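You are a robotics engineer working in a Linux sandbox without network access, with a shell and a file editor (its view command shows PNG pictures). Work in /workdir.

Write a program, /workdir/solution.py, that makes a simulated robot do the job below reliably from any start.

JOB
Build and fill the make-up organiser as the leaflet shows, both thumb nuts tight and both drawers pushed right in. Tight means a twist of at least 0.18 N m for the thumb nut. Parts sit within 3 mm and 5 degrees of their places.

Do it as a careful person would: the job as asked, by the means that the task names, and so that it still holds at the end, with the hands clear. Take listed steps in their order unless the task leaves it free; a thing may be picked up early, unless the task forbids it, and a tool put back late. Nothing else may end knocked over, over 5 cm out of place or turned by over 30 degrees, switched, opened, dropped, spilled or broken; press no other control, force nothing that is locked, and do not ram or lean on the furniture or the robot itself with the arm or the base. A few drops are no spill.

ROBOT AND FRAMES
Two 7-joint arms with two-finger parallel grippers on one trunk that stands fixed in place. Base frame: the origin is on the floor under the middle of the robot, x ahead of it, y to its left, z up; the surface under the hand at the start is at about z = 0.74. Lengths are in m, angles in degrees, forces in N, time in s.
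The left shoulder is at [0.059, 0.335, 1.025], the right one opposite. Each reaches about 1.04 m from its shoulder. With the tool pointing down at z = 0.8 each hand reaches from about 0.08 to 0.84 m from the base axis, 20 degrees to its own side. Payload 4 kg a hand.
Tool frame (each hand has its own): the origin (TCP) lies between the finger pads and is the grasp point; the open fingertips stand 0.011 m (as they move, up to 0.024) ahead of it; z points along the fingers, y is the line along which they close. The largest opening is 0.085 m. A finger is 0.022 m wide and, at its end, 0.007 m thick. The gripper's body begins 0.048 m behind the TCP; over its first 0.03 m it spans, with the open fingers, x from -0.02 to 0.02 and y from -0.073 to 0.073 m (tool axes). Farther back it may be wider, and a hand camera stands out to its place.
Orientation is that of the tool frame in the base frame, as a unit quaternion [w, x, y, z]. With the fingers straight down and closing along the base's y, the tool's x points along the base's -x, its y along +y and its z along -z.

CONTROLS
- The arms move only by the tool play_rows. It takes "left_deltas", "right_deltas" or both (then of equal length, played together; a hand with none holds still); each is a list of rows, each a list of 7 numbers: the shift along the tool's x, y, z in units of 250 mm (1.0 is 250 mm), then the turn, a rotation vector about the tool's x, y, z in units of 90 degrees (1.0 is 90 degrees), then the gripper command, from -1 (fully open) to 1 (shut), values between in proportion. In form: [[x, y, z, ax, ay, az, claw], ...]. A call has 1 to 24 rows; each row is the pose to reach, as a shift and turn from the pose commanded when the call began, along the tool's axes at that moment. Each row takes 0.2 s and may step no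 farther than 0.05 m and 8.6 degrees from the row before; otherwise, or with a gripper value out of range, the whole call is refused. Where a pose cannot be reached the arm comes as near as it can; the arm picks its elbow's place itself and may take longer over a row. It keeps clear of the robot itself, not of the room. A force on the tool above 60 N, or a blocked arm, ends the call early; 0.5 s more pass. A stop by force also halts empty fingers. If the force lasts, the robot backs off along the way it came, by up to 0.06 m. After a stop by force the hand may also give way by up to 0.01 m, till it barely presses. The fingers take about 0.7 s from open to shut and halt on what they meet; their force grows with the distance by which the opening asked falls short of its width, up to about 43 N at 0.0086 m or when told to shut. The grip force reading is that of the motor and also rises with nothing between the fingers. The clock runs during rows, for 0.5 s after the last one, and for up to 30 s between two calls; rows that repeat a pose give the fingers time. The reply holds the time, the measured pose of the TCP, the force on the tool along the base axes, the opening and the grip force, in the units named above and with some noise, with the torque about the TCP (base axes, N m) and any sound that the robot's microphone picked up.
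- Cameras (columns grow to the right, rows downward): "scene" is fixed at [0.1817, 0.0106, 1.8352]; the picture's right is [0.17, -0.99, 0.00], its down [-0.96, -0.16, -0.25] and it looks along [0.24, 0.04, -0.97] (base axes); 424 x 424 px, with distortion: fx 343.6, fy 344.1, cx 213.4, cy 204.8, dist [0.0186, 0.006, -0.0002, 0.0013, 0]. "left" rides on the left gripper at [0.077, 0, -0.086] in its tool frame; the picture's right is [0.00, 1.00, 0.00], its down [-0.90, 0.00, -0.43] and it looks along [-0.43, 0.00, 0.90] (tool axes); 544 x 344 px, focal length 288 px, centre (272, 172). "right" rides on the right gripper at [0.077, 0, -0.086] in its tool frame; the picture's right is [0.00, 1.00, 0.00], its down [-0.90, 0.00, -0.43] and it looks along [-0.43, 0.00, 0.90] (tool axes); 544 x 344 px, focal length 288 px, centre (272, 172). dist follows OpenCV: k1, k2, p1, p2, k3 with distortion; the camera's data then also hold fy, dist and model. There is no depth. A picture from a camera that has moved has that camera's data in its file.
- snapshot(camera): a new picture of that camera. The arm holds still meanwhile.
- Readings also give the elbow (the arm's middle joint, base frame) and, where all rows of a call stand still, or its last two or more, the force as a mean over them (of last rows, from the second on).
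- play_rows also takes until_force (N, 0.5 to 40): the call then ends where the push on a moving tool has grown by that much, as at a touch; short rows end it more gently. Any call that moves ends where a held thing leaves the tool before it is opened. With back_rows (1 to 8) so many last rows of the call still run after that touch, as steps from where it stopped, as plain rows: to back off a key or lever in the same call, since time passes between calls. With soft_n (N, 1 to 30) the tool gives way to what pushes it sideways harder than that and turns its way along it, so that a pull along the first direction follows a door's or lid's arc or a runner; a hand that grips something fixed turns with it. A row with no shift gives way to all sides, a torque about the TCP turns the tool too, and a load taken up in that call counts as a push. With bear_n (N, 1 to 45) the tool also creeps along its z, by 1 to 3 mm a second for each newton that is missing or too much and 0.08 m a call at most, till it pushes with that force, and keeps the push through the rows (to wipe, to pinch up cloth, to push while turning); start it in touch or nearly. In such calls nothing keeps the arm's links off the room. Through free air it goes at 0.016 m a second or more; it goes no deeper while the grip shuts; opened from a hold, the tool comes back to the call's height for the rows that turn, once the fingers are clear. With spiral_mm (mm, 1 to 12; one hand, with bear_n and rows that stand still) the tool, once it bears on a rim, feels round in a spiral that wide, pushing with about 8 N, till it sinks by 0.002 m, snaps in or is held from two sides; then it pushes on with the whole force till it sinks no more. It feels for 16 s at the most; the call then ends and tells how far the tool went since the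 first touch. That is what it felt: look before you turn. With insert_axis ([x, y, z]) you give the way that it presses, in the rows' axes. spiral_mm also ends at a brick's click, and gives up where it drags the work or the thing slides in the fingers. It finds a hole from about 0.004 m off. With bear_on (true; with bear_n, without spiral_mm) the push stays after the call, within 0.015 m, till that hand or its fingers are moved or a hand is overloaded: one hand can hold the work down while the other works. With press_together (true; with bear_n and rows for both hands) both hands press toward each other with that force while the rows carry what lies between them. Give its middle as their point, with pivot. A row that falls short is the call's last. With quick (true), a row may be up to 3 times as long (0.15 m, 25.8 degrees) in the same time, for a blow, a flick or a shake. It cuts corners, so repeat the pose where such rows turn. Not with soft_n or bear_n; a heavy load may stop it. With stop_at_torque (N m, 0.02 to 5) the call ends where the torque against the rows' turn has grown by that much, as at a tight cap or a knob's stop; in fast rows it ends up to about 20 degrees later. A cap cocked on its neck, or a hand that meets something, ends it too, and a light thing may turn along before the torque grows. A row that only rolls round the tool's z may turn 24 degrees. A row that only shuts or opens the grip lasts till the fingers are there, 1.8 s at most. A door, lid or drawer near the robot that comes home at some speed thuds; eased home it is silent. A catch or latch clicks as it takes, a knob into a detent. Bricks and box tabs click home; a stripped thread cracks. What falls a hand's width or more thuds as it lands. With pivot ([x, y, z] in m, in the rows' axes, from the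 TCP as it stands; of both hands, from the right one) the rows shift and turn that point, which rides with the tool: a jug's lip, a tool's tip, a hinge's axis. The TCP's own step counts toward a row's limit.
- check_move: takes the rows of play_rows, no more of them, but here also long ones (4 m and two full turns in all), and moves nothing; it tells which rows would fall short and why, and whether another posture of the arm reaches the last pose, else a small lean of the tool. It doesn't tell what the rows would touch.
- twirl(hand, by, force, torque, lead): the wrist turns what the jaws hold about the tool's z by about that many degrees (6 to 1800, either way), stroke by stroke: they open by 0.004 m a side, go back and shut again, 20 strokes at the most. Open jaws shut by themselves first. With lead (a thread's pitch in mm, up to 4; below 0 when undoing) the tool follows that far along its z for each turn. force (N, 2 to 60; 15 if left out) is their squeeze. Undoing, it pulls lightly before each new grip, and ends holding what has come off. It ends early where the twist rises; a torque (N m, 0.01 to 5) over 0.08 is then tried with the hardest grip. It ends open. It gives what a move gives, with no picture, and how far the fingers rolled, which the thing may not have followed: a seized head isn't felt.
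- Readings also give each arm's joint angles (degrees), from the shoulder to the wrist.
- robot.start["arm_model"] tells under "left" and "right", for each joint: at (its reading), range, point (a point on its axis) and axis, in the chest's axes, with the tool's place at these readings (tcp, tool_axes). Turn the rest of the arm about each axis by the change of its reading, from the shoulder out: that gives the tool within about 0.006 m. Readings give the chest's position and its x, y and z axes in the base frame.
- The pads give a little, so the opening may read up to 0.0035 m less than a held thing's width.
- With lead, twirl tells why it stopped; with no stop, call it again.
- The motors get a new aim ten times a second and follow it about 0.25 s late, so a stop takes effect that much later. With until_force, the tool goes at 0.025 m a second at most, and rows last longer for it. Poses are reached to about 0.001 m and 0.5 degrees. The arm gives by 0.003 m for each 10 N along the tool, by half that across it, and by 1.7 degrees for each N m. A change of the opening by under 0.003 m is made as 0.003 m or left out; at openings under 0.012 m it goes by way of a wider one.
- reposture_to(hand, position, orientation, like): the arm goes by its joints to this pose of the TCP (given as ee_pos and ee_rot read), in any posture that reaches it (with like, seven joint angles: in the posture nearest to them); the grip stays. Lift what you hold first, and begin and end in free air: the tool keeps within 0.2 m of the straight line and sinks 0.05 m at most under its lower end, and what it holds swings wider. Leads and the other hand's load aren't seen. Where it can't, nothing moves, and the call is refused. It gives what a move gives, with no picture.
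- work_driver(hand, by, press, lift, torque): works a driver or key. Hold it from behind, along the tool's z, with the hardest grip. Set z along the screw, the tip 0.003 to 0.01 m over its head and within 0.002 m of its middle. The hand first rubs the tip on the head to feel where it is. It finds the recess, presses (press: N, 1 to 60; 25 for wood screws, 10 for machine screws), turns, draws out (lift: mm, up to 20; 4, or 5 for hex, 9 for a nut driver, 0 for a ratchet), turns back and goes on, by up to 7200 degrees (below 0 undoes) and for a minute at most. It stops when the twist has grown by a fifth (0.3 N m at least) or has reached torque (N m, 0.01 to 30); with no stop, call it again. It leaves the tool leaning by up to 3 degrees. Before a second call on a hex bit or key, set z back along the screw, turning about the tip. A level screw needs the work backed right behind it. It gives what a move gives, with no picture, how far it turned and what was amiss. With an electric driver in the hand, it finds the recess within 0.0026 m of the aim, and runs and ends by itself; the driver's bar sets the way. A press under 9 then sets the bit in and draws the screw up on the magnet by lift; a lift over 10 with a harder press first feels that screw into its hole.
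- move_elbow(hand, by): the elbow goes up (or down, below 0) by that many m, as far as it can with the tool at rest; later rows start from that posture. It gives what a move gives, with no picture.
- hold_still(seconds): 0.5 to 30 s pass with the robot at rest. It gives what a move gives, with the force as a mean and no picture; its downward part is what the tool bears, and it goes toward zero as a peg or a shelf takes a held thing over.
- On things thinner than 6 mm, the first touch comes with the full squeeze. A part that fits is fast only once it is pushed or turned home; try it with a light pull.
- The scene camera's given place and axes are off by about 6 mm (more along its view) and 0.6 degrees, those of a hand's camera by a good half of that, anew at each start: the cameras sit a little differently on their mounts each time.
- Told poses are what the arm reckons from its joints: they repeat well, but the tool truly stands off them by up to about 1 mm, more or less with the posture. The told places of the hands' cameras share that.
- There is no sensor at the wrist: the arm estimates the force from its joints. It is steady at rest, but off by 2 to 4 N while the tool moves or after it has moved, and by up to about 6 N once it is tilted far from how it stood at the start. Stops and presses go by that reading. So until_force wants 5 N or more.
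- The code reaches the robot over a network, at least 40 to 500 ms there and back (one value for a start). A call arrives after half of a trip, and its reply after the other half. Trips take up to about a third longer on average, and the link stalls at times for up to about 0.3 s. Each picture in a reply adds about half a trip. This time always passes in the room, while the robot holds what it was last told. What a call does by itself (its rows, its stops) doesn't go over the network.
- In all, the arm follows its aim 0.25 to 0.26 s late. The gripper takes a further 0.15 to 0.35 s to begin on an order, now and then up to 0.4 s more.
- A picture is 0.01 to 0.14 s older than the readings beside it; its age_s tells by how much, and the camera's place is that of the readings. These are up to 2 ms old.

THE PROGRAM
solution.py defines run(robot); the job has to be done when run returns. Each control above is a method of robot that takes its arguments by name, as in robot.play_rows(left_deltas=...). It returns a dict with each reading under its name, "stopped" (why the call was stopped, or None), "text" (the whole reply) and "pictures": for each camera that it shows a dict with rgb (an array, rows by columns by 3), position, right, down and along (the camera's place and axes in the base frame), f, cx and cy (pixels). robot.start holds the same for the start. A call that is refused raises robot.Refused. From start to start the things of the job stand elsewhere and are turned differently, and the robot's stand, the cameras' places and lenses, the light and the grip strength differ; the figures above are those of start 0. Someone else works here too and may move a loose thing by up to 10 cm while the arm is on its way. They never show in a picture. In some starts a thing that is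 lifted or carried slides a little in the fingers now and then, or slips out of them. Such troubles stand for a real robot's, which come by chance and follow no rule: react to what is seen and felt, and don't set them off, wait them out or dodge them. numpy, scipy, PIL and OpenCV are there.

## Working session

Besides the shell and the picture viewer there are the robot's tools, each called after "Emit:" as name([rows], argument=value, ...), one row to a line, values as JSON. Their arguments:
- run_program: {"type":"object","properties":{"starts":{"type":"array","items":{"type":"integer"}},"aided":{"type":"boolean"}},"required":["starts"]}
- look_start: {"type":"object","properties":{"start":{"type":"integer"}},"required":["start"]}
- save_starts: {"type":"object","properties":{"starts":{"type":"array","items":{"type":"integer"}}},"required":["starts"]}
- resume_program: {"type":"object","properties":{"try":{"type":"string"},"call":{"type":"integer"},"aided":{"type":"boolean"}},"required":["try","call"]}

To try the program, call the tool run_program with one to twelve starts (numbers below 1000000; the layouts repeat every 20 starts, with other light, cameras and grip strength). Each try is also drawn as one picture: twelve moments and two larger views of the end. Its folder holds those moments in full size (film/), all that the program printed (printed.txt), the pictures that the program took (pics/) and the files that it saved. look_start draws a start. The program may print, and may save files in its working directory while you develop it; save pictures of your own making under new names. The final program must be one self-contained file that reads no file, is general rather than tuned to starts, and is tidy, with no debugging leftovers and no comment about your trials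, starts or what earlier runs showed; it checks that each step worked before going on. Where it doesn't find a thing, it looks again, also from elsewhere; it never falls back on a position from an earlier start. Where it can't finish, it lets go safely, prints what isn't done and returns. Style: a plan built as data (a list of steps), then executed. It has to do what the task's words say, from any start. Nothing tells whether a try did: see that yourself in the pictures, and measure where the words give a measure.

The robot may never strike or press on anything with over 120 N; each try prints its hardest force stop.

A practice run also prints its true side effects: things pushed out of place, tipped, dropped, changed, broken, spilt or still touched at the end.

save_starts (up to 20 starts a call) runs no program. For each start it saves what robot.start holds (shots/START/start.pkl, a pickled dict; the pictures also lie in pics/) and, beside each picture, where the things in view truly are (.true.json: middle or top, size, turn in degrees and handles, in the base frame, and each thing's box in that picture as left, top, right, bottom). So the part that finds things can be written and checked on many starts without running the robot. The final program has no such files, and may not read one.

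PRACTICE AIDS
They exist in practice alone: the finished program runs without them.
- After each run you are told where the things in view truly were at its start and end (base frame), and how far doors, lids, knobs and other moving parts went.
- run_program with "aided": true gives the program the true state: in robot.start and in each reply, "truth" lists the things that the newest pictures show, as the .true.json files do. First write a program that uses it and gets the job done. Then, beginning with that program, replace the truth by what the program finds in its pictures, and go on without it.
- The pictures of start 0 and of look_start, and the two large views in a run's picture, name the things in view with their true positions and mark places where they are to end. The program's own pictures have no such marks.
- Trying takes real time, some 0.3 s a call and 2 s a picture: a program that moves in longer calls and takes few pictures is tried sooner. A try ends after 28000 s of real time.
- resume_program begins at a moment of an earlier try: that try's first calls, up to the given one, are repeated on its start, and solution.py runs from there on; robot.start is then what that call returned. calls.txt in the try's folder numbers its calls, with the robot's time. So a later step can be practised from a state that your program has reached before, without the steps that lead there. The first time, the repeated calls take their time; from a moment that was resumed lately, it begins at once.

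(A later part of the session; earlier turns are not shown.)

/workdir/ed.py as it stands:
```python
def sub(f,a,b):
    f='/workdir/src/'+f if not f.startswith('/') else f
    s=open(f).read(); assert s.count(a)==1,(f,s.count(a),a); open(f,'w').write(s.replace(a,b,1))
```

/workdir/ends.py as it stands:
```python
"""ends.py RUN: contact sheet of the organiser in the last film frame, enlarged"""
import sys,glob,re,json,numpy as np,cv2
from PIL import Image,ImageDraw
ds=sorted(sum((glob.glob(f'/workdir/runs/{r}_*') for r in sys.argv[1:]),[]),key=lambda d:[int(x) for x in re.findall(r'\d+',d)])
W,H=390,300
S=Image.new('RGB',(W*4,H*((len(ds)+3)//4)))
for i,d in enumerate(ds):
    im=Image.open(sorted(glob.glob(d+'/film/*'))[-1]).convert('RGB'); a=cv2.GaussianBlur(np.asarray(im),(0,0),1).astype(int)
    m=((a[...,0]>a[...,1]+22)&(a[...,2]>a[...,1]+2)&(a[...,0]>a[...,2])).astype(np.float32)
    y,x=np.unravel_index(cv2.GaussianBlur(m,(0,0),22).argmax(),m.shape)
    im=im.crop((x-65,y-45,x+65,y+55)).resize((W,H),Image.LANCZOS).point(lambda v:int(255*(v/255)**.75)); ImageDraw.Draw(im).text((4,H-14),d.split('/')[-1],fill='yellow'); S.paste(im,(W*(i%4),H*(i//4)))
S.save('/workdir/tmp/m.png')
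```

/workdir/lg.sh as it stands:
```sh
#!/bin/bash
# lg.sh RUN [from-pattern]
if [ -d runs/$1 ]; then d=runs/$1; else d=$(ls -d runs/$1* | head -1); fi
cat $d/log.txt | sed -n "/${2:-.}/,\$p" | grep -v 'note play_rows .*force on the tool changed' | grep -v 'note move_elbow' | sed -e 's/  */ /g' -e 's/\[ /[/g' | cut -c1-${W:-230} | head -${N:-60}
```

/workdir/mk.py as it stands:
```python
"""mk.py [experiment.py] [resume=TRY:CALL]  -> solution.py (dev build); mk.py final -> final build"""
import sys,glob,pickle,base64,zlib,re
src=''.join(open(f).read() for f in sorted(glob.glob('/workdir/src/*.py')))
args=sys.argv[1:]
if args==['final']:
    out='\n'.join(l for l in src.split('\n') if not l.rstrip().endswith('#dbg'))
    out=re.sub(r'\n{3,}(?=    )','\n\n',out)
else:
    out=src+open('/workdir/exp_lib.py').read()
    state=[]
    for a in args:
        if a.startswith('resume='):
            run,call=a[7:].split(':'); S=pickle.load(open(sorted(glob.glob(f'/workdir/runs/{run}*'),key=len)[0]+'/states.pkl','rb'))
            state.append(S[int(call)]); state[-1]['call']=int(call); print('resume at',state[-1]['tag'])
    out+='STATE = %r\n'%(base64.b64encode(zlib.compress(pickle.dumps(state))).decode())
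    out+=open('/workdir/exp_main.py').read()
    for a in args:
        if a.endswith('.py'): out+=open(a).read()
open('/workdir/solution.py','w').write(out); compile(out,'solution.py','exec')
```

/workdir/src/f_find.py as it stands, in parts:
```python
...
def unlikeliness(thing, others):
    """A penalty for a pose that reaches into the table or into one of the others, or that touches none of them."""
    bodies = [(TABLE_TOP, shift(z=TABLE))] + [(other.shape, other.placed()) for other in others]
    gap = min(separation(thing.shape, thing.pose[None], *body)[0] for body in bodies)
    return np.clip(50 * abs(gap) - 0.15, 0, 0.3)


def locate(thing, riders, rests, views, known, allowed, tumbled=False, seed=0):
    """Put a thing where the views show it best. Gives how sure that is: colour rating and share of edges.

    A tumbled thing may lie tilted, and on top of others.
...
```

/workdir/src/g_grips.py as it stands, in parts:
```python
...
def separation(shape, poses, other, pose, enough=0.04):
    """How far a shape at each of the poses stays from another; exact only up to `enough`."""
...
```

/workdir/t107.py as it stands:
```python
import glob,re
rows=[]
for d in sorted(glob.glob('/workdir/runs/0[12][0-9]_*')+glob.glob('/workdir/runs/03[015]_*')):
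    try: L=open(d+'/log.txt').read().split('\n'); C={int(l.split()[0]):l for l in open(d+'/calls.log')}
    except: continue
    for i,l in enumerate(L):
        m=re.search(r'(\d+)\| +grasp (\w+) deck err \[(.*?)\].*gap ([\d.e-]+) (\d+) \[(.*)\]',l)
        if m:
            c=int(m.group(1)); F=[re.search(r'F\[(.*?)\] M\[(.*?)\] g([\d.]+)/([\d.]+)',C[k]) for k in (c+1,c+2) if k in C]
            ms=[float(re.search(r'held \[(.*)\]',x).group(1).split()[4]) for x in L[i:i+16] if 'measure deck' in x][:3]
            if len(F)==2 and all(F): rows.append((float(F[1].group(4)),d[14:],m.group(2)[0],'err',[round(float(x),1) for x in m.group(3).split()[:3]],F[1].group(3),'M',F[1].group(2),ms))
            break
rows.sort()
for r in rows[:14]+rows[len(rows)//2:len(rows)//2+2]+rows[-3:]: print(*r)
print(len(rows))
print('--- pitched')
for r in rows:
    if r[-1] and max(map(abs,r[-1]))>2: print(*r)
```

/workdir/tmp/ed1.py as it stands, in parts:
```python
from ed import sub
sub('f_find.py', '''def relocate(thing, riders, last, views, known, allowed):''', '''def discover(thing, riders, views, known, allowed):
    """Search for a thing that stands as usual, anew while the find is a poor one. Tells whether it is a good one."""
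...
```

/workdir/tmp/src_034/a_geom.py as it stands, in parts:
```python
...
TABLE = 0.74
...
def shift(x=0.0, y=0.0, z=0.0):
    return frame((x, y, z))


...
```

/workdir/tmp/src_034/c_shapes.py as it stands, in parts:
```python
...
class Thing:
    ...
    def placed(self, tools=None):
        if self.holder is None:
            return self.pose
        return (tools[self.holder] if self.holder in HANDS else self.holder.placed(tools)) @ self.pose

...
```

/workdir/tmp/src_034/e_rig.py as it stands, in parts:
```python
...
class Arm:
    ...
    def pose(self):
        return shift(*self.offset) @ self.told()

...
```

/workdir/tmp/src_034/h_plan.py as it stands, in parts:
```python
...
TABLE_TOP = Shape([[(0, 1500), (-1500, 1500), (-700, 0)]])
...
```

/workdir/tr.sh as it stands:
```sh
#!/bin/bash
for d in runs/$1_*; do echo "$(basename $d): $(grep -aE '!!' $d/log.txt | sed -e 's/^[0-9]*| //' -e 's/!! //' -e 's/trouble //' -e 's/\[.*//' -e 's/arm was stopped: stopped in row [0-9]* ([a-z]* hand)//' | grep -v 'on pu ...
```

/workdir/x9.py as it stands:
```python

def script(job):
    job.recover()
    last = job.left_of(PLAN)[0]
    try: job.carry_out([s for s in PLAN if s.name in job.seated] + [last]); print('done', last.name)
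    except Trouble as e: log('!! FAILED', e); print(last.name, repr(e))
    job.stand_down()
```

View /workdir/tmp/m.png

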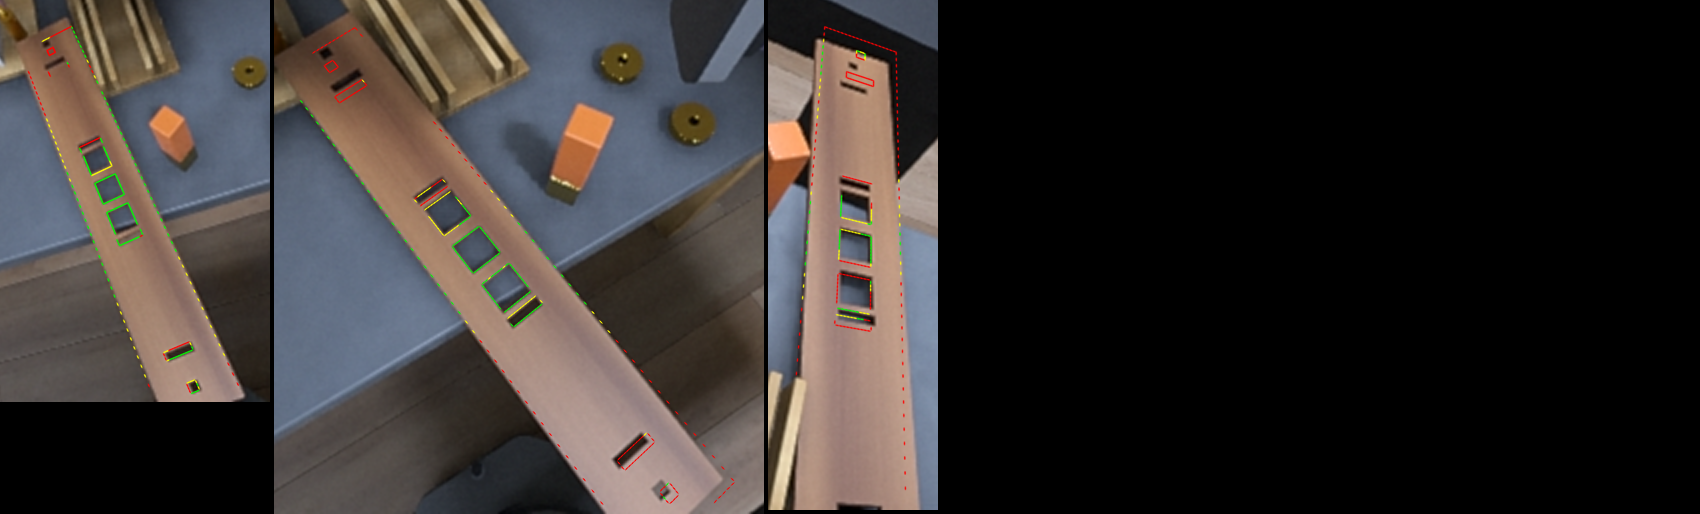

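```bash
cd /workdir; cat > tmp/e.py <<'EOF'
from ed import sub
sub('f_find.py','''    """A penalty for a pose that reaches into the table or into one of the others, or that touches none of them."""
    bodies = [(TABLE_TOP, shift(z=TABLE))] + [(other.shape, other.placed()) for other in others]
    gap = min(separation(thing.shape, thing.pose[None], *body)[0] for body in bodies)
    return np.clip(50 * abs(gap) - 0.15, 0, 0.3)
''','''    """A penalty for a pose that reaches into the table or into one of the others, or that touches none of them.

    The table may end just before the nearest of the others.
    """
    nearest = min(separation(thing.shape, thing.pose[None], other.shape, other.placed())[0] for other in others)
    gaps = [min(nearest, separation(thing.shape, thing.pose[None], TABLE_TOP, shift(edge, 0, TABLE))[0])
            for edge in (0, min(other.placed()[0, 3] for other in others))]
    return np.clip(50 * np.abs(gaps).min() - 0.15, 0, 0.3)
''')
EOF
PYTHONPATH=/workdir python tmp/e.py; grep -n "unlikeliness" src/*.py; python mk.py x9.py resume=035_start50:503
```

```text
src/f_find.py:221:def unlikeliness(thing, others):
src/f_find.py:259:            results.append((rating, share - (unlikeliness(thing, known) if tumbled else 0), thing.pose))
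resume at trouble
```

Emit:
resume_program(try="035_start50", call=503)

```text
start 50: the program ran to its end; ended at 1110 s after 64 calls; force stops 0; side effects: none; picture: runs/039_start50/film.png
truly, at the start (base frame, m): organiser base middle [0.574, 0.107, 0.777], turned -93.0 degrees; stepped wall panel middle [0.621, 0.508, 0.789], turned -90.0 degrees; stepped wall panel middle [0.621, 0.466, 0.789], turned -90.0 degrees; stepped wall panel middle [0.621, 0.424, 0.789], turned -90.0 degrees; stepped wall panel middle [0.621, 0.382, 0.789], turned -90.0 degrees; slotted divider middle [0.545, -0.114, 0.785], turned -180.0 degrees; mirror panel middle [0.545, -0.158, 0.837], turned -180.0 degrees; deck board middle [0.397, 0.192, 0.753], turned -91.0 degrees; small drawer middle [0.496, 0.389, 0.759], turned -109.0 degrees; brush cup middle [0.423, -0.332, 0.789], turned 178.0 degrees; small drawer middle [0.61, 0.617, 0.759], turned -54.0 degrees; brush cup middle [0.566, -0.238, 0.789], turned 51.0 degrees; lipstick middle [0.509, -0.337, 0.781], turned -111.0 degrees; lipstick middle [0.369, -0.154, 0.781], turned -56.0 degrees; lipstick middle [0.572, -0.307, 0.781], turned -94.0 degrees; thumb nut middle [0.419, -0.229, 0.746], turned -75.0 degrees
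truly, at the end (base frame, m): organiser base middle [0.574, 0.107, 0.777], turned -93.0 degrees; stepped wall panel middle [0.574, 0.063, 0.79], turned -93.0 degrees; stepped wall panel middle [0.578, 0.149, 0.79], turned -93.0 degrees; stepped wall panel middle [0.583, 0.235, 0.79], turned -93.0 degrees; stepped wall panel middle [0.569, -0.023, 0.79], turned -93.0 degrees; slotted divider middle [0.583, 0.106, 0.793], turned -93.0 degrees; mirror panel middle [0.627, 0.104, 0.845], turned -93.0 degrees; deck board middle [0.543, 0.108, 0.799], turned -93.0 degrees; small drawer middle [0.496, 0.389, 0.759], turned -109.0 degrees; brush cup middle [0.423, -0.332, 0.789], turned 178.0 degrees; small drawer middle [0.61, 0.617, 0.759], turned -54.0 degrees; brush cup middle [0.566, -0.238, 0.789], turned 51.0 degrees; lipstick middle [0.509, -0.337, 0.781], turned -111.0 degrees; lipstick middle [0.369, -0.154, 0.781], turned -56.0 degrees; lipstick middle [0.572, -0.307, 0.781], turned -94.0 degrees; thumb nut middle [0.419, -0.229, 0.746], turned -75.0 degrees
done deck
```

```bash
cd /workdir; N=60 W=140 ./lg.sh 039 | grep -E 'refind|grasp|trouble|checkpoint'; python mk.py; cp -r src tmp/src_040
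```

```text
504| == checkpoint deck clock 984.9 real 54
519| grasp left deck err [-1.03 0.04 0.89 0.02 -0.06 0.1 ] gap 0.0568 57 [162.31 0. 13.88 175.73 0. -38.96]
526| == checkpoint held deck clock 1033.5 real 87
561| == checkpoint let go deck clock 1097.5 real 136
```

Emit:
run_program(starts=[92,93,96,97,98,104,107,108,109,110,120,121])

```text
start 92: the program ran to its end; ended at 1622 s after 703 calls; force stops 0; side effects: none; picture: runs/040_start92/film.png
truly, at the start (base frame, m): organiser base middle [0.596, 0.194, 0.777], turned -89.0 degrees; stepped wall panel middle [0.633, 0.534, 0.789], turned -84.0 degrees; stepped wall panel middle [0.637, 0.493, 0.789], turned -84.0 degrees; stepped wall panel middle [0.641, 0.451, 0.789], turned -84.0 degrees; stepped wall panel middle [0.646, 0.409, 0.789], turned -84.0 degrees; slotted divider middle [0.578, -0.072, 0.785], turned 175.0 degrees; mirror panel middle [0.574, -0.116, 0.837], turned 175.0 degrees; deck board middle [0.339, 0.132, 0.753], turned -95.0 degrees; small drawer middle [0.413, 0.376, 0.759], turned 123.0 degrees; brush cup middle [0.457, 0.075, 0.789], turned -45.0 degrees; small drawer middle [0.6, 0.634, 0.759], turned -176.0 degrees; brush cup middle [0.552, -0.229, 0.789], turned -130.0 degrees; lipstick middle [0.403, -0.175, 0.781], turned -71.0 degrees; lipstick middle [0.449, -0.168, 0.781], turned -88.0 degrees; lipstick middle [0.437, -0.237, 0.781], turned -87.0 degrees; thumb nut middle [0.35, -0.172, 0.746], turned -14.0 degrees
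truly, at the end (base frame, m): organiser base middle [0.596, 0.194, 0.777], turned -89.0 degrees; stepped wall panel middle [0.595, 0.323, 0.79], turned -89.0 degrees; stepped wall panel middle [0.597, 0.237, 0.79], turned -89.0 degrees; stepped wall panel middle [0.598, 0.151, 0.79], turned -89.0 degrees; stepped wall panel middle [0.6, 0.065, 0.79], turned -89.0 degrees; slotted divider middle [0.604, 0.194, 0.793], turned -89.0 degrees; mirror panel middle [0.648, 0.195, 0.845], turned -89.0 degrees; deck board middle [0.565, 0.193, 0.799], turned 91.0 degrees; small drawer middle [0.567, 0.107, 0.775], turned -89.0 degrees; brush cup middle [0.625, 0.281, 0.805], turned 91.0 degrees; small drawer middle [0.563, 0.279, 0.775], turned -89.0 degrees; brush cup middle [0.629, 0.109, 0.805], turned -89.0 degrees; lipstick middle [0.565, 0.22, 0.789], turned 1.0 degrees; lipstick middle [0.566, 0.193, 0.789], turned -89.0 degrees; lipstick middle [0.565, 0.166, 0.789], turned -89.0 degrees; thumb nut middle [0.562, 0.345, 0.808], turned 30.0 degrees

start 93: the program ran to its end; ended at 1518 s after 670 calls; force stops 0; side effects: none; picture: runs/040_start93/film.png
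truly, at the start (base frame, m): organiser base middle [0.517, 0.116, 0.777], turned -83.0 degrees; stepped wall panel middle [0.57, 0.494, 0.789], turned -58.0 degrees; stepped wall panel middle [0.593, 0.458, 0.789], turned -58.0 degrees; stepped wall panel middle [0.615, 0.423, 0.789], turned -58.0 degrees; stepped wall panel middle [0.638, 0.387, 0.789], turned -58.0 degrees; slotted divider middle [0.5, -0.103, 0.785], turned -180.0 degrees; mirror panel middle [0.5, -0.147, 0.837], turned -180.0 degrees; deck board middle [0.345, 0.131, 0.753], turned -93.0 degrees; small drawer middle [0.35, 0.422, 0.759], turned -9.0 degrees; brush cup middle [0.544, -0.263, 0.789], turned 126.0 degrees; small drawer middle [0.433, 0.615, 0.759], turned -120.0 degrees; brush cup middle [0.54, -0.394, 0.789], turned -93.0 degrees; lipstick middle [0.408, -0.338, 0.781], turned -73.0 degrees; lipstick middle [0.439, -0.212, 0.781], turned -101.0 degrees; lipstick middle [0.442, -0.297, 0.781], turned -62.0 degrees; thumb nut middle [0.321, -0.155, 0.746], turned 128.0 degrees
truly, at the end (base frame, m): organiser base middle [0.516, 0.116, 0.777], turned -83.0 degrees; stepped wall panel middle [0.502, 0.245, 0.79], turned -83.0 degrees; stepped wall panel middle [0.512, 0.159, 0.79], turned -83.0 degrees; stepped wall panel middle [0.522, 0.074, 0.79], turned -83.0 degrees; stepped wall panel middle [0.533, -0.012, 0.79], turned -83.0 degrees; slotted divider middle [0.525, 0.118, 0.794], turned 97.0 degrees; mirror panel middle [0.568, 0.123, 0.845], turned -83.0 degrees; deck board middle [0.485, 0.113, 0.799], turned -83.0 degrees; small drawer middle [0.496, 0.027, 0.775], turned -83.0 degrees; brush cup middle [0.557, 0.034, 0.805], turned 97.0 degrees; small drawer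 middle [0.475, 0.199, 0.775], turned -83.0 degrees; brush cup middle [0.536, 0.206, 0.805], turned -83.0 degrees; lipstick middle [0.482, 0.14, 0.789], turned 7.0 degrees; lipstick middle [0.485, 0.113, 0.789], turned -83.0 degrees; lipstick middle [0.489, 0.086, 0.789], turned 6.0 degrees; thumb nut middle [0.467, 0.264, 0.808], turned 158.0 degrees

start 96: the program ran to its end; ended at 1509 s after 665 calls; force stops 0; side effects: none; picture: runs/040_start96/film.png
truly, at the start (base frame, m): organiser base middle [0.559, 0.081, 0.777], turned -95.0 degrees; stepped wall panel middle [0.658, 0.426, 0.789], turned -93.0 degrees; stepped wall panel middle [0.656, 0.384, 0.789], turned -93.0 degrees; stepped wall panel middle [0.654, 0.342, 0.789], turned -93.0 degrees; stepped wall panel middle [0.652, 0.3, 0.789], turned -93.0 degrees; slotted divider middle [0.504, -0.168, 0.785], turned -180.0 degrees; mirror panel middle [0.504, -0.212, 0.837], turned -180.0 degrees; deck board middle [0.413, 0.067, 0.753], turned -92.0 degrees; small drawer middle [0.391, 0.362, 0.759], turned 161.0 degrees; brush cup middle [0.71, -0.303, 0.789], turned 99.0 degrees; small drawer middle [0.457, 0.477, 0.759], turned -56.0 degrees; brush cup middle [0.391, -0.476, 0.789], turned 94.0 degrees; lipstick middle [0.542, -0.384, 0.781], turned -82.0 degrees; lipstick middle [0.51, -0.283, 0.781], turned -67.0 degrees; lipstick middle [0.559, -0.318, 0.781], turned -73.0 degrees; thumb nut middle [0.327, -0.215, 0.746], turned 175.0 degrees
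truly, at the end (base frame, m): organiser base middle [0.559, 0.081, 0.777], turned -95.0 degrees; stepped wall panel middle [0.572, 0.21, 0.79], turned -95.0 degrees; stepped wall panel middle [0.564, 0.124, 0.79], turned -95.0 degrees; stepped wall panel middle [0.556, 0.038, 0.79], turned -95.0 degrees; stepped wall panel middle [0.549, -0.047, 0.79], turned -95.0 degrees; slotted divider middle [0.567, 0.08, 0.794], turned 85.0 degrees; mirror panel middle [0.611, 0.077, 0.845], turned -95.0 degrees; deck board middle [0.528, 0.084, 0.799], turned -95.0 degrees; small drawer middle [0.521, -0.002, 0.775], turned -95.0 degrees; brush cup middle [0.582, -0.008, 0.805], turned 85.0 degrees; small drawer middle [0.536, 0.169, 0.775], turned -95.0 degrees; brush cup middle [0.596, 0.165, 0.805], turned 85.0 degrees; lipstick middle [0.531, 0.111, 0.789], turned -5.0 degrees; lipstick middle [0.528, 0.084, 0.789], turned -5.0 degrees; lipstick middle [0.526, 0.057, 0.789], turned -5.0 degrees; thumb nut middle [0.542, 0.236, 0.808], turned -152.0 degrees

start 97: the program ran to its end; ended at 1800 s after 719 calls; force stops 0; side effects: none; picture: runs/040_start97/film.png
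truly, at the start (base frame, m): organiser base middle [0.461, 0.042, 0.777], turned -93.0 degrees; stepped wall panel middle [0.487, 0.439, 0.789], turned -73.0 degrees; stepped wall panel middle [0.499, 0.399, 0.789], turned -73.0 degrees; stepped wall panel middle [0.511, 0.359, 0.789], turned -73.0 degrees; stepped wall panel middle [0.523, 0.319, 0.789], turned -73.0 degrees; slotted divider middle [0.349, -0.194, 0.785], turned 173.0 degrees; mirror panel middle [0.344, -0.238, 0.837], turned 173.0 degrees; deck board middle [0.25, 0.036, 0.753], turned -92.0 degrees; small drawer middle [0.284, 0.3, 0.759], turned 101.0 degrees; brush cup middle [0.389, -0.549, 0.789], turned -3.0 degrees; small drawer middle [0.332, 0.429, 0.759], turned -102.0 degrees; brush cup middle [0.556, -0.438, 0.789], turned -73.0 degrees; lipstick middle [0.465, -0.427, 0.781], turned -122.0 degrees; lipstick middle [0.267, -0.304, 0.781], turned -58.0 degrees; lipstick middle [0.4, -0.325, 0.781], turned -74.0 degrees; thumb nut middle [0.271, -0.379, 0.746], turned 180.0 degrees
truly, at the end (base frame, m): organiser base middle [0.461, 0.042, 0.777], turned -93.0 degrees; stepped wall panel middle [0.469, 0.171, 0.79], turned -94.0 degrees; stepped wall panel middle [0.464, 0.085, 0.79], turned -93.0 degrees; stepped wall panel middle [0.46, -0.001, 0.79], turned -93.0 degrees; stepped wall panel middle [0.455, -0.087, 0.79], turned -93.0 degrees; slotted divider middle [0.469, 0.041, 0.794], turned 87.0 degrees; mirror panel middle [0.513, 0.039, 0.845], turned -93.0 degrees; deck board middle [0.43, 0.044, 0.799], turned -93.0 degrees; small drawer middle [0.425, -0.041, 0.775], turned -93.0 degrees; brush cup middle [0.495, 0.126, 0.805], turned 87.0 degrees; small drawer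 middle [0.435, 0.13, 0.775], turned -93.0 degrees; brush cup middle [0.486, -0.046, 0.805], turned -93.0 degrees; lipstick middle [0.432, 0.071, 0.789], turned -3.0 degrees; lipstick middle [0.43, 0.044, 0.789], turned -3.0 degrees; lipstick middle [0.429, 0.017, 0.789], turned -3.0 degrees; thumb nut middle [0.421, -0.108, 0.808], turned -164.0 degrees

start 98: the program ran to its end; ended at 1785 s after 821 calls; force stops 0; side effects: none; picture: runs/040_start98/film.png
truly, at the start (base frame, m): organiser base middle [0.568, 0.033, 0.777], turned -93.0 degrees; stepped wall panel middle [0.666, 0.434, 0.789], turned -89.0 degrees; stepped wall panel middle [0.667, 0.392, 0.789], turned -89.0 degrees; stepped wall panel middle [0.668, 0.35, 0.789], turned -89.0 degrees; stepped wall panel middle [0.669, 0.308, 0.789], turned -89.0 degrees; slotted divider middle [0.513, -0.197, 0.785], turned 173.0 degrees; mirror panel middle [0.508, -0.24, 0.837], turned 173.0 degrees; deck board middle [0.442, 0.038, 0.753], turned -90.0 degrees; small drawer middle [0.504, 0.314, 0.759], turned -85.0 degrees; brush cup middle [0.601, -0.327, 0.789], turned -78.0 degrees; small drawer middle [0.432, 0.462, 0.759], turned 18.0 degrees; brush cup middle [0.691, 0.051, 0.789], turned 81.0 degrees; lipstick middle [0.381, -0.304, 0.781], turned -76.0 degrees; lipstick middle [0.545, -0.362, 0.781], turned -120.0 degrees; lipstick middle [0.555, -0.403, 0.781], turned -75.0 degrees; thumb nut middle [0.441, -0.317, 0.746], turned 70.0 degrees
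truly, at the end (base frame, m): organiser base middle [0.568, 0.033, 0.777], turned -93.0 degrees; stepped wall panel middle [0.575, 0.162, 0.79], turned -93.0 degrees; stepped wall panel middle [0.571, 0.076, 0.79], turned -93.0 degrees; stepped wall panel middle [0.566, -0.01, 0.79], turned -93.0 degrees; stepped wall panel middle [0.562, -0.096, 0.79], turned -93.0 degrees; slotted divider middle [0.575, 0.033, 0.793], turned 87.0 degrees; mirror panel middle [0.619, 0.031, 0.845], turned -93.0 degrees; deck board middle [0.536, 0.035, 0.799], turned -93.0 degrees; small drawer middle [0.541, 0.121, 0.775], turned -93.0 degrees; brush cup middle [0.602, 0.118, 0.805], turned -93.0 degrees; small drawer middle [0.532, -0.052, 0.775], turned -93.0 degrees; brush cup middle [0.593, -0.055, 0.805], turned 88.0 degrees; lipstick middle [0.538, 0.061, 0.789], turned -3.0 degrees; lipstick middle [0.537, 0.035, 0.789], turned -92.0 degrees; lipstick middle [0.535, 0.007, 0.789], turned -3.0 degrees; thumb nut middle [0.544, 0.187, 0.808], turned 77.0 degrees

start 104: the program ran to its end; ended at 1424 s after 660 calls; force stops 0; side effects: none; picture: runs/040_start104/film.png
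truly, at the start (base frame, m): organiser base middle [0.469, 0.204, 0.777], turned -83.0 degrees; stepped wall panel middle [0.562, 0.555, 0.789], turned -77.0 degrees; stepped wall panel middle [0.571, 0.514, 0.789], turned -77.0 degrees; stepped wall panel middle [0.58, 0.473, 0.789], turned -77.0 degrees; stepped wall panel middle [0.59, 0.432, 0.789], turned -77.0 degrees; slotted divider middle [0.436, -0.046, 0.785], turned -175.0 degrees; mirror panel middle [0.439, -0.09, 0.837], turned -175.0 degrees; deck board middle [0.298, 0.187, 0.753], turned -88.0 degrees; small drawer middle [0.319, 0.444, 0.759], turned -85.0 degrees; brush cup middle [0.454, -0.241, 0.789], turned -32.0 degrees; small drawer middle [0.337, 0.66, 0.759], turned 44.0 degrees; brush cup middle [0.576, -0.219, 0.789], turned -165.0 degrees; lipstick middle [0.231, -0.169, 0.781], turned -114.0 degrees; lipstick middle [0.376, -0.182, 0.781], turned -93.0 degrees; lipstick middle [0.329, -0.233, 0.781], turned -52.0 degrees; thumb nut middle [0.429, -0.149, 0.746], turned 4.0 degrees
truly, at the end (base frame, m): organiser base middle [0.469, 0.204, 0.777], turned -83.0 degrees; stepped wall panel middle [0.455, 0.332, 0.79], turned -83.0 degrees; stepped wall panel middle [0.465, 0.247, 0.79], turned -83.0 degrees; stepped wall panel middle [0.476, 0.161, 0.79], turned -83.0 degrees; stepped wall panel middle [0.486, 0.076, 0.79], turned -83.0 degrees; slotted divider middle [0.477, 0.205, 0.793], turned -83.0 degrees; mirror panel middle [0.521, 0.21, 0.845], turned -83.0 degrees; deck board middle [0.439, 0.2, 0.799], turned -83.0 degrees; small drawer middle [0.449, 0.115, 0.775], turned -83.0 degrees; brush cup middle [0.488, 0.293, 0.805], turned -84.0 degrees; small drawer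 middle [0.428, 0.285, 0.775], turned -83.0 degrees; brush cup middle [0.51, 0.123, 0.805], turned -83.0 degrees; lipstick middle [0.436, 0.227, 0.789], turned -83.0 degrees; lipstick middle [0.439, 0.2, 0.789], turned -83.0 degrees; lipstick middle [0.442, 0.174, 0.789], turned 6.0 degrees; thumb nut middle [0.42, 0.351, 0.808], turned 56.0 degrees

start 107: the program ran to its end; ended at 1593 s after 725 calls; force stops 0; side effects: none; picture: runs/040_start107/film.png
truly, at the start (base frame, m): organiser base middle [0.488, 0.0, 0.777], turned 93.0 degrees; stepped wall panel middle [0.525, 0.392, 0.789], turned -110.0 degrees; stepped wall panel middle [0.511, 0.353, 0.789], turned -110.0 degrees; stepped wall panel middle [0.497, 0.313, 0.789], turned -110.0 degrees; stepped wall panel middle [0.483, 0.274, 0.789], turned -110.0 degrees; slotted divider middle [0.415, -0.249, 0.785], turned 177.0 degrees; mirror panel middle [0.413, -0.293, 0.837], turned 177.0 degrees; deck board middle [0.32, -0.02, 0.753], turned -78.0 degrees; small drawer middle [0.343, 0.228, 0.759], turned 85.0 degrees; brush cup middle [0.382, -0.548, 0.789], turned 81.0 degrees; small drawer middle [0.321, 0.382, 0.759], turned 147.0 degrees; brush cup middle [0.495, -0.506, 0.789], turned 29.0 degrees; lipstick middle [0.271, -0.409, 0.781], turned -52.0 degrees; lipstick middle [0.477, -0.411, 0.781], turned -108.0 degrees; lipstick middle [0.404, -0.399, 0.781], turned -99.0 degrees; thumb nut middle [0.616, -0.334, 0.746], turned 163.0 degrees
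truly, at the end (base frame, m): organiser base middle [0.488, 0.0, 0.777], turned 93.0 degrees; stepped wall panel middle [0.492, -0.129, 0.79], turned 92.0 degrees; stepped wall panel middle [0.488, -0.043, 0.79], turned 92.0 degrees; stepped wall panel middle [0.485, 0.043, 0.79], turned 93.0 degrees; stepped wall panel middle [0.481, 0.13, 0.79], turned 93.0 degrees; slotted divider middle [0.479, 0.0, 0.793], turned 92.0 degrees; mirror panel middle [0.436, -0.002, 0.845], turned 92.0 degrees; deck board middle [0.519, 0.002, 0.799], turned -88.0 degrees; small drawer middle [0.515, 0.087, 0.775], turned 92.0 degrees; brush cup middle [0.454, 0.085, 0.805], turned 93.0 degrees; small drawer middle [0.522, -0.084, 0.775], turned 92.0 degrees; brush cup middle [0.462, -0.088, 0.805], turned 93.0 degrees; lipstick middle [0.52, -0.025, 0.789], turned 2.0 degrees; lipstick middle [0.519, 0.002, 0.789], turned -88.0 degrees; lipstick middle [0.517, 0.029, 0.789], turned 92.0 degrees; thumb nut middle [0.512, 0.154, 0.808], turned -158.0 degrees

start 108: the program ran to its end; ended at 1541 s after 718 calls; force stops 0; side effects: none; picture: runs/040_start108/film.png
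truly, at the start (base frame, m): organiser base middle [0.597, 0.068, 0.777], turned -103.0 degrees; stepped wall panel middle [0.614, 0.44, 0.789], turned -102.0 degrees; stepped wall panel middle [0.605, 0.399, 0.789], turned -102.0 degrees; stepped wall panel middle [0.596, 0.358, 0.789], turned -102.0 degrees; stepped wall panel middle [0.587, 0.317, 0.789], turned -102.0 degrees; slotted divider middle [0.558, -0.189, 0.785], turned 179.0 degrees; mirror panel middle [0.557, -0.233, 0.837], turned 179.0 degrees; deck board middle [0.432, 0.019, 0.753], turned -91.0 degrees; small drawer middle [0.422, 0.268, 0.759], turned -125.0 degrees; brush cup middle [0.575, -0.341, 0.789], turned -66.0 degrees; small drawer middle [0.452, 0.448, 0.759], turned -159.0 degrees; brush cup middle [0.416, -0.341, 0.789], turned 177.0 degrees; lipstick middle [0.453, -0.414, 0.781], turned -87.0 degrees; lipstick middle [0.514, -0.286, 0.781], turned -100.0 degrees; lipstick middle [0.496, -0.328, 0.781], turned -101.0 degrees; thumb nut middle [0.435, -0.288, 0.746], turned 8.0 degrees
truly, at the end (base frame, m): organiser base middle [0.598, 0.068, 0.777], turned -103.0 degrees; stepped wall panel middle [0.628, 0.193, 0.79], turned -103.0 degrees; stepped wall panel middle [0.609, 0.109, 0.79], turned -103.0 degrees; stepped wall panel middle [0.589, 0.026, 0.79], turned -103.0 degrees; stepped wall panel middle [0.57, -0.058, 0.79], turned -103.0 degrees; slotted divider middle [0.606, 0.066, 0.793], turned 77.0 degrees; mirror panel middle [0.648, 0.056, 0.845], turned -103.0 degrees; deck board middle [0.568, 0.075, 0.799], turned -103.0 degrees; small drawer middle [0.548, -0.009, 0.775], turned -103.0 degrees; brush cup middle [0.647, 0.145, 0.805], turned -103.0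 degrees; small drawer middle [0.587, 0.158, 0.775], turned -103.0 degrees; brush cup middle [0.608, -0.022, 0.805], turned -103.0 degrees; lipstick middle [0.574, 0.101, 0.789], turned -13.0 degrees; lipstick middle [0.567, 0.074, 0.789], turned -103.0 degrees; lipstick middle [0.562, 0.049, 0.789], turned -103.0 degrees; thumb nut middle [0.602, 0.223, 0.808], turned 26.0 degrees

start 109: the program ran to its end; ended at 1456 s after 676 calls; force stops 0; side effects: none; picture: runs/040_start109/film.png
truly, at the start (base frame, m): organiser base middle [0.514, 0.072, 0.777], turned -99.0 degrees; stepped wall panel middle [0.556, 0.425, 0.789], turned -83.0 degrees; stepped wall panel middle [0.562, 0.383, 0.789], turned -83.0 degrees; stepped wall panel middle [0.567, 0.341, 0.789], turned -83.0 degrees; stepped wall panel middle [0.573, 0.3, 0.789], turned -83.0 degrees; slotted divider middle [0.524, -0.153, 0.785], turned -179.0 degrees; mirror panel middle [0.525, -0.197, 0.837], turned -179.0 degrees; deck board middle [0.349, 0.09, 0.753], turned -87.0 degrees; small drawer middle [0.428, 0.401, 0.759], turned 113.0 degrees; brush cup middle [0.456, -0.469, 0.789], turned 26.0 degrees; small drawer middle [0.536, 0.518, 0.759], turned 78.0 degrees; brush cup middle [0.687, -0.276, 0.789], turned -29.0 degrees; lipstick middle [0.536, -0.373, 0.781], turned -95.0 degrees; lipstick middle [0.446, -0.254, 0.781], turned -100.0 degrees; lipstick middle [0.482, -0.31, 0.781], turned -85.0 degrees; thumb nut middle [0.313, -0.18, 0.746], turned 58.0 degrees
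truly, at the end (base frame, m): organiser base middle [0.515, 0.072, 0.777], turned -99.0 degrees; stepped wall panel middle [0.535, 0.2, 0.79], turned -99.0 degrees; stepped wall panel middle [0.522, 0.114, 0.79], turned -98.0 degrees; stepped wall panel middle [0.509, 0.03, 0.79], turned -98.0 degrees; stepped wall panel middle [0.496, -0.056, 0.79], turned -99.0 degrees; slotted divider middle [0.523, 0.071, 0.794], turned 81.0 degrees; mirror panel middle [0.566, 0.064, 0.845], turned -99.0 degrees; deck board middle [0.484, 0.077, 0.799], turned 81.0 degrees; small drawer middle [0.471, -0.009, 0.775], turned -99.0 degrees; brush cup middle [0.558, 0.152, 0.805], turned 81.0 degrees; small drawer middle [0.497, 0.162, 0.775], turned -99.0 degrees; brush cup middle [0.532, -0.018, 0.805], turned 81.0 degrees; lipstick middle [0.488, 0.103, 0.789], turned -9.0 degrees; lipstick middle [0.483, 0.077, 0.789], turned -99.0 degrees; lipstick middle [0.48, 0.05, 0.789], turned -9.0 degrees; thumb nut middle [0.507, 0.227, 0.808], turned 86.0 degrees

start 110: the program ran to its end; ended at 1514 s after 676 calls; force stops 0; side effects: none; picture: runs/040_start110/film.png
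truly, at the start (base frame, m): organiser base middle [0.574, 0.107, 0.777], turned -93.0 degrees; stepped wall panel middle [0.621, 0.508, 0.789], turned -90.0 degrees; stepped wall panel middle [0.621, 0.466, 0.789], turned -90.0 degrees; stepped wall panel middle [0.621, 0.424, 0.789], turned -90.0 degrees; stepped wall panel middle [0.621, 0.382, 0.789], turned -90.0 degrees; slotted divider middle [0.545, -0.114, 0.785], turned -180.0 degrees; mirror panel middle [0.545, -0.158, 0.837], turned -180.0 degrees; deck board middle [0.397, 0.192, 0.753], turned -91.0 degrees; small drawer middle [0.496, 0.389, 0.759], turned -109.0 degrees; brush cup middle [0.423, -0.332, 0.789], turned 178.0 degrees; small drawer middle [0.61, 0.617, 0.759], turned -54.0 degrees; brush cup middle [0.566, -0.238, 0.789], turned 51.0 degrees; lipstick middle [0.509, -0.337, 0.781], turned -111.0 degrees; lipstick middle [0.369, -0.154, 0.781], turned -56.0 degrees; lipstick middle [0.572, -0.307, 0.781], turned -94.0 degrees; thumb nut middle [0.419, -0.229, 0.746], turned -75.0 degrees
truly, at the end (base frame, m): organiser base middle [0.574, 0.107, 0.777], turned -93.0 degrees; stepped wall panel middle [0.583, 0.235, 0.79], turned -93.0 degrees; stepped wall panel middle [0.578, 0.15, 0.79], turned -93.0 degrees; stepped wall panel middle [0.573, 0.064, 0.79], turned -93.0 degrees; stepped wall panel middle [0.569, -0.023, 0.79], turned -93.0 degrees; slotted divider middle [0.583, 0.106, 0.793], turned -93.0 degrees; mirror panel middle [0.627, 0.104, 0.845], turned -93.0 degrees; deck board middle [0.543, 0.108, 0.799], turned -93.0 degrees; small drawer middle [0.539, 0.022, 0.775], turned -93.0 degrees; brush cup middle [0.601, 0.018, 0.805], turned -93.0 degrees; small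 drawer middle [0.549, 0.194, 0.775], turned -93.0 degrees; brush cup middle [0.61, 0.191, 0.805], turned 87.0 degrees; lipstick middle [0.545, 0.135, 0.789], turned -3.0 degrees; lipstick middle [0.544, 0.109, 0.789], turned -4.0 degrees; lipstick middle [0.542, 0.081, 0.789], turned -93.0 degrees; thumb nut middle [0.535, -0.044, 0.808], turned -78.0 degrees

start 120: the program ran to its end; ended at 1837 s after 755 calls; force stops 0; side effects: none; picture: runs/040_start120/film.png
truly, at the start (base frame, m): organiser base middle [0.516, 0.152, 0.777], turned -72.0 degrees; stepped wall panel middle [0.53, 0.519, 0.789], turned -92.0 degrees; stepped wall panel middle [0.528, 0.477, 0.789], turned -92.0 degrees; stepped wall panel middle [0.526, 0.435, 0.789], turned -92.0 degrees; stepped wall panel middle [0.525, 0.393, 0.789], turned -92.0 degrees; slotted divider middle [0.401, -0.083, 0.785], turned 174.0 degrees; mirror panel middle [0.397, -0.127, 0.837], turned 174.0 degrees; deck board middle [0.322, 0.13, 0.753], turned -89.0 degrees; small drawer middle [0.305, 0.366, 0.759], turned -179.0 degrees; brush cup middle [0.581, -0.343, 0.789], turned 154.0 degrees; small drawer middle [0.341, 0.492, 0.759], turned -13.0 degrees; brush cup middle [0.682, -0.169, 0.789], turned 88.0 degrees; lipstick middle [0.442, -0.344, 0.781], turned -57.0 degrees; lipstick middle [0.415, -0.219, 0.781], turned -77.0 degrees; lipstick middle [0.485, -0.287, 0.781], turned -112.0 degrees; thumb nut middle [0.292, -0.223, 0.746], turned -7.0 degrees
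truly, at the end (base frame, m): organiser base middle [0.516, 0.152, 0.777], turned -72.0 degrees; stepped wall panel middle [0.478, 0.276, 0.79], turned -73.0 degrees; stepped wall panel middle [0.504, 0.193, 0.79], turned -72.0 degrees; stepped wall panel middle [0.53, 0.111, 0.79], turned -72.0 degrees; stepped wall panel middle [0.556, 0.029, 0.79], turned -72.0 degrees; slotted divider middle [0.524, 0.155, 0.794], turned -72.0 degrees; mirror panel middle [0.566, 0.167, 0.845], turned -72.0 degrees; deck board middle [0.486, 0.143, 0.799], turned 107.0 degrees; small drawer middle [0.513, 0.06, 0.775], turned -72.0 degrees; brush cup middle [0.571, 0.079, 0.805], turned 108.0 degrees; small drawer middle [0.461, 0.225, 0.775], turned -72.0 degrees; brush cup middle [0.519, 0.243, 0.805], turned 108.0 degrees; lipstick middle [0.478, 0.169, 0.789], turned 18.0 degrees; lipstick middle [0.486, 0.143, 0.789], turned 18.0 degrees; lipstick middle [0.494, 0.117, 0.789], turned -73.0 degrees; thumb nut middle [0.44, 0.288, 0.808], turned 38.0 degrees

start 121: the program ran to its end; ended at 1616 s after 695 calls; force stops 0; side effects: none; picture: runs/040_start121/film.png
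truly, at the start (base frame, m): organiser base middle [0.599, 0.084, 0.777], turned 105.0 degrees; stepped wall panel middle [0.648, 0.439, 0.789], turned -118.0 degrees; stepped wall panel middle [0.628, 0.402, 0.789], turned -118.0 degrees; stepped wall panel middle [0.608, 0.365, 0.789], turned -118.0 degrees; stepped wall panel middle [0.588, 0.328, 0.789], turned -118.0 degrees; slotted divider middle [0.516, -0.144, 0.785], turned 176.0 degrees; mirror panel middle [0.513, -0.188, 0.837], turned 176.0 degrees; deck board middle [0.395, 0.11, 0.753], turned -85.0 degrees; small drawer middle [0.453, 0.369, 0.759], turned -154.0 degrees; brush cup middle [0.437, -0.275, 0.789], turned -94.0 degrees; small drawer middle [0.412, 0.506, 0.759], turned -35.0 degrees; brush cup middle [0.639, -0.262, 0.789], turned -158.0 degrees; lipstick middle [0.582, -0.354, 0.781], turned -108.0 degrees; lipstick middle [0.549, -0.286, 0.781], turned -87.0 degrees; lipstick middle [0.448, -0.342, 0.781], turned -86.0 degrees; thumb nut middle [0.378, -0.237, 0.746], turned 46.0 degrees
truly, at the end (base frame, m): organiser base middle [0.599, 0.084, 0.777], turned 105.0 degrees; stepped wall panel middle [0.632, -0.041, 0.79], turned 105.0 degrees; stepped wall panel middle [0.609, 0.042, 0.79], turned 105.0 degrees; stepped wall panel middle [0.586, 0.125, 0.79], turned 105.0 degrees; stepped wall panel middle [0.564, 0.208, 0.79], turned 105.0 degrees; slotted divider middle [0.591, 0.082, 0.793], turned 105.0 degrees; mirror panel middle [0.549, 0.07, 0.845], turned 105.0 degrees; deck board middle [0.629, 0.092, 0.799], turned 105.0 degrees; small drawer middle [0.651, 0.01, 0.775], turned 105.0 degrees; brush cup middle [0.593, -0.007, 0.805], turned -75.0 degrees; small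 drawer middle [0.606, 0.175, 0.775], turned 105.0 degrees; brush cup middle [0.547, 0.16, 0.805], turned -75.0 degrees; lipstick middle [0.636, 0.066, 0.789], turned -75.0 degrees; lipstick middle [0.629, 0.092, 0.789], turned -74.0 degrees; lipstick middle [0.622, 0.118, 0.789], turned -75.0 degrees; thumb nut middle [0.669, -0.054, 0.808], turned 32.0 degrees
```

```bash
cd /workdir; ./tr.sh 040; python t107.py 2>/dev/null | head -0; sed -e "s#03\[015\]_\*#040_*#" -e "s#glob.glob('/workdir/runs/0\[12\]\[0-9\]_\*')+##" t107.py > tmp/t.py; python tmp/t.py | head -12 | cut -c1-150; python ends.py 040
```

```text
040_start104: 
040_start107: the right : the held thing left the tool; the comm|
040_start108: 
040_start109: 
040_start110: 
040_start120: the left : the held thing left the tool; the comma|
040_start121: 
040_start92: 
040_start93: 
040_start96: 
040_start97: the nut isn't where it was|
040_start98: wall 2 doesn't stand as it was put|wall 3 doesn't stand as it was put|
22.0 040_start120 l err [-0.2, -0.3, 0.6] 0.0569 M 0.1, -0.11, 0.04 [0.18, 0.99, 1.18]
24.3 040_start110 l err [-0.6, -0.1, 0.1] 0.0568 M 0.28, 0.13, 0.12 [0.09, 0.01, 0.06]
26.6 040_start96 l err [0.7, -0.2, 0.6] 0.0566 M 0.29, -0.12, -0.21 [-0.04, 0.02, 0.02]
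29.2 040_start93 l err [-0.0, -0.1, 0.8] 0.0567 M -0.2, -0.06, -0.02 [0.54, 0.6, 0.62]
29.5 040_start107 r err [0.5, -0.1, 0.6] 0.0568 M -0.2, 0.06, -0.14 [0.06, 0.0, 0.06]
31.7 040_start108 l err [-0.9, -0.2, 0.9] 0.0566 M -0.13, 0.36, -0.17 [0.15, 0.38, 0.37]
32.0 040_start121 l err [0.4, -0.3, 0.2] 0.0569 M 0.29, -0.08, 0.13 [0.17, 0.18, 0.19]
36.2 040_start98 l err [-0.4, -0.3, -0.0] 0.057 M 0.36, 0.0, -0.08 [-0.14, -0.06, -0.05]
39.5 040_start109 l err [-0.1, 0.6, 1.0] 0.0568 M -0.25, 0.04, 0.07 [-0.13, 0.1, 0.1]
39.7 040_start104 l err [-0.1, 0.1, 0.9] 0.057 M -0.16, -0.02, -0.12 [0.17, 0.15, 0.17]
41.6 040_start97 l err [0.0, -0.4, 0.6] 0.0569 M -0.03, -0.12, -0.13 [0.14, -0.08, -0.03]
43.2 040_start92 l err [-0.4, -0.6, 1.0] 0.0572 M 0.17, 0.11, -0.1 [0.1, -0.09, -0.06]
```

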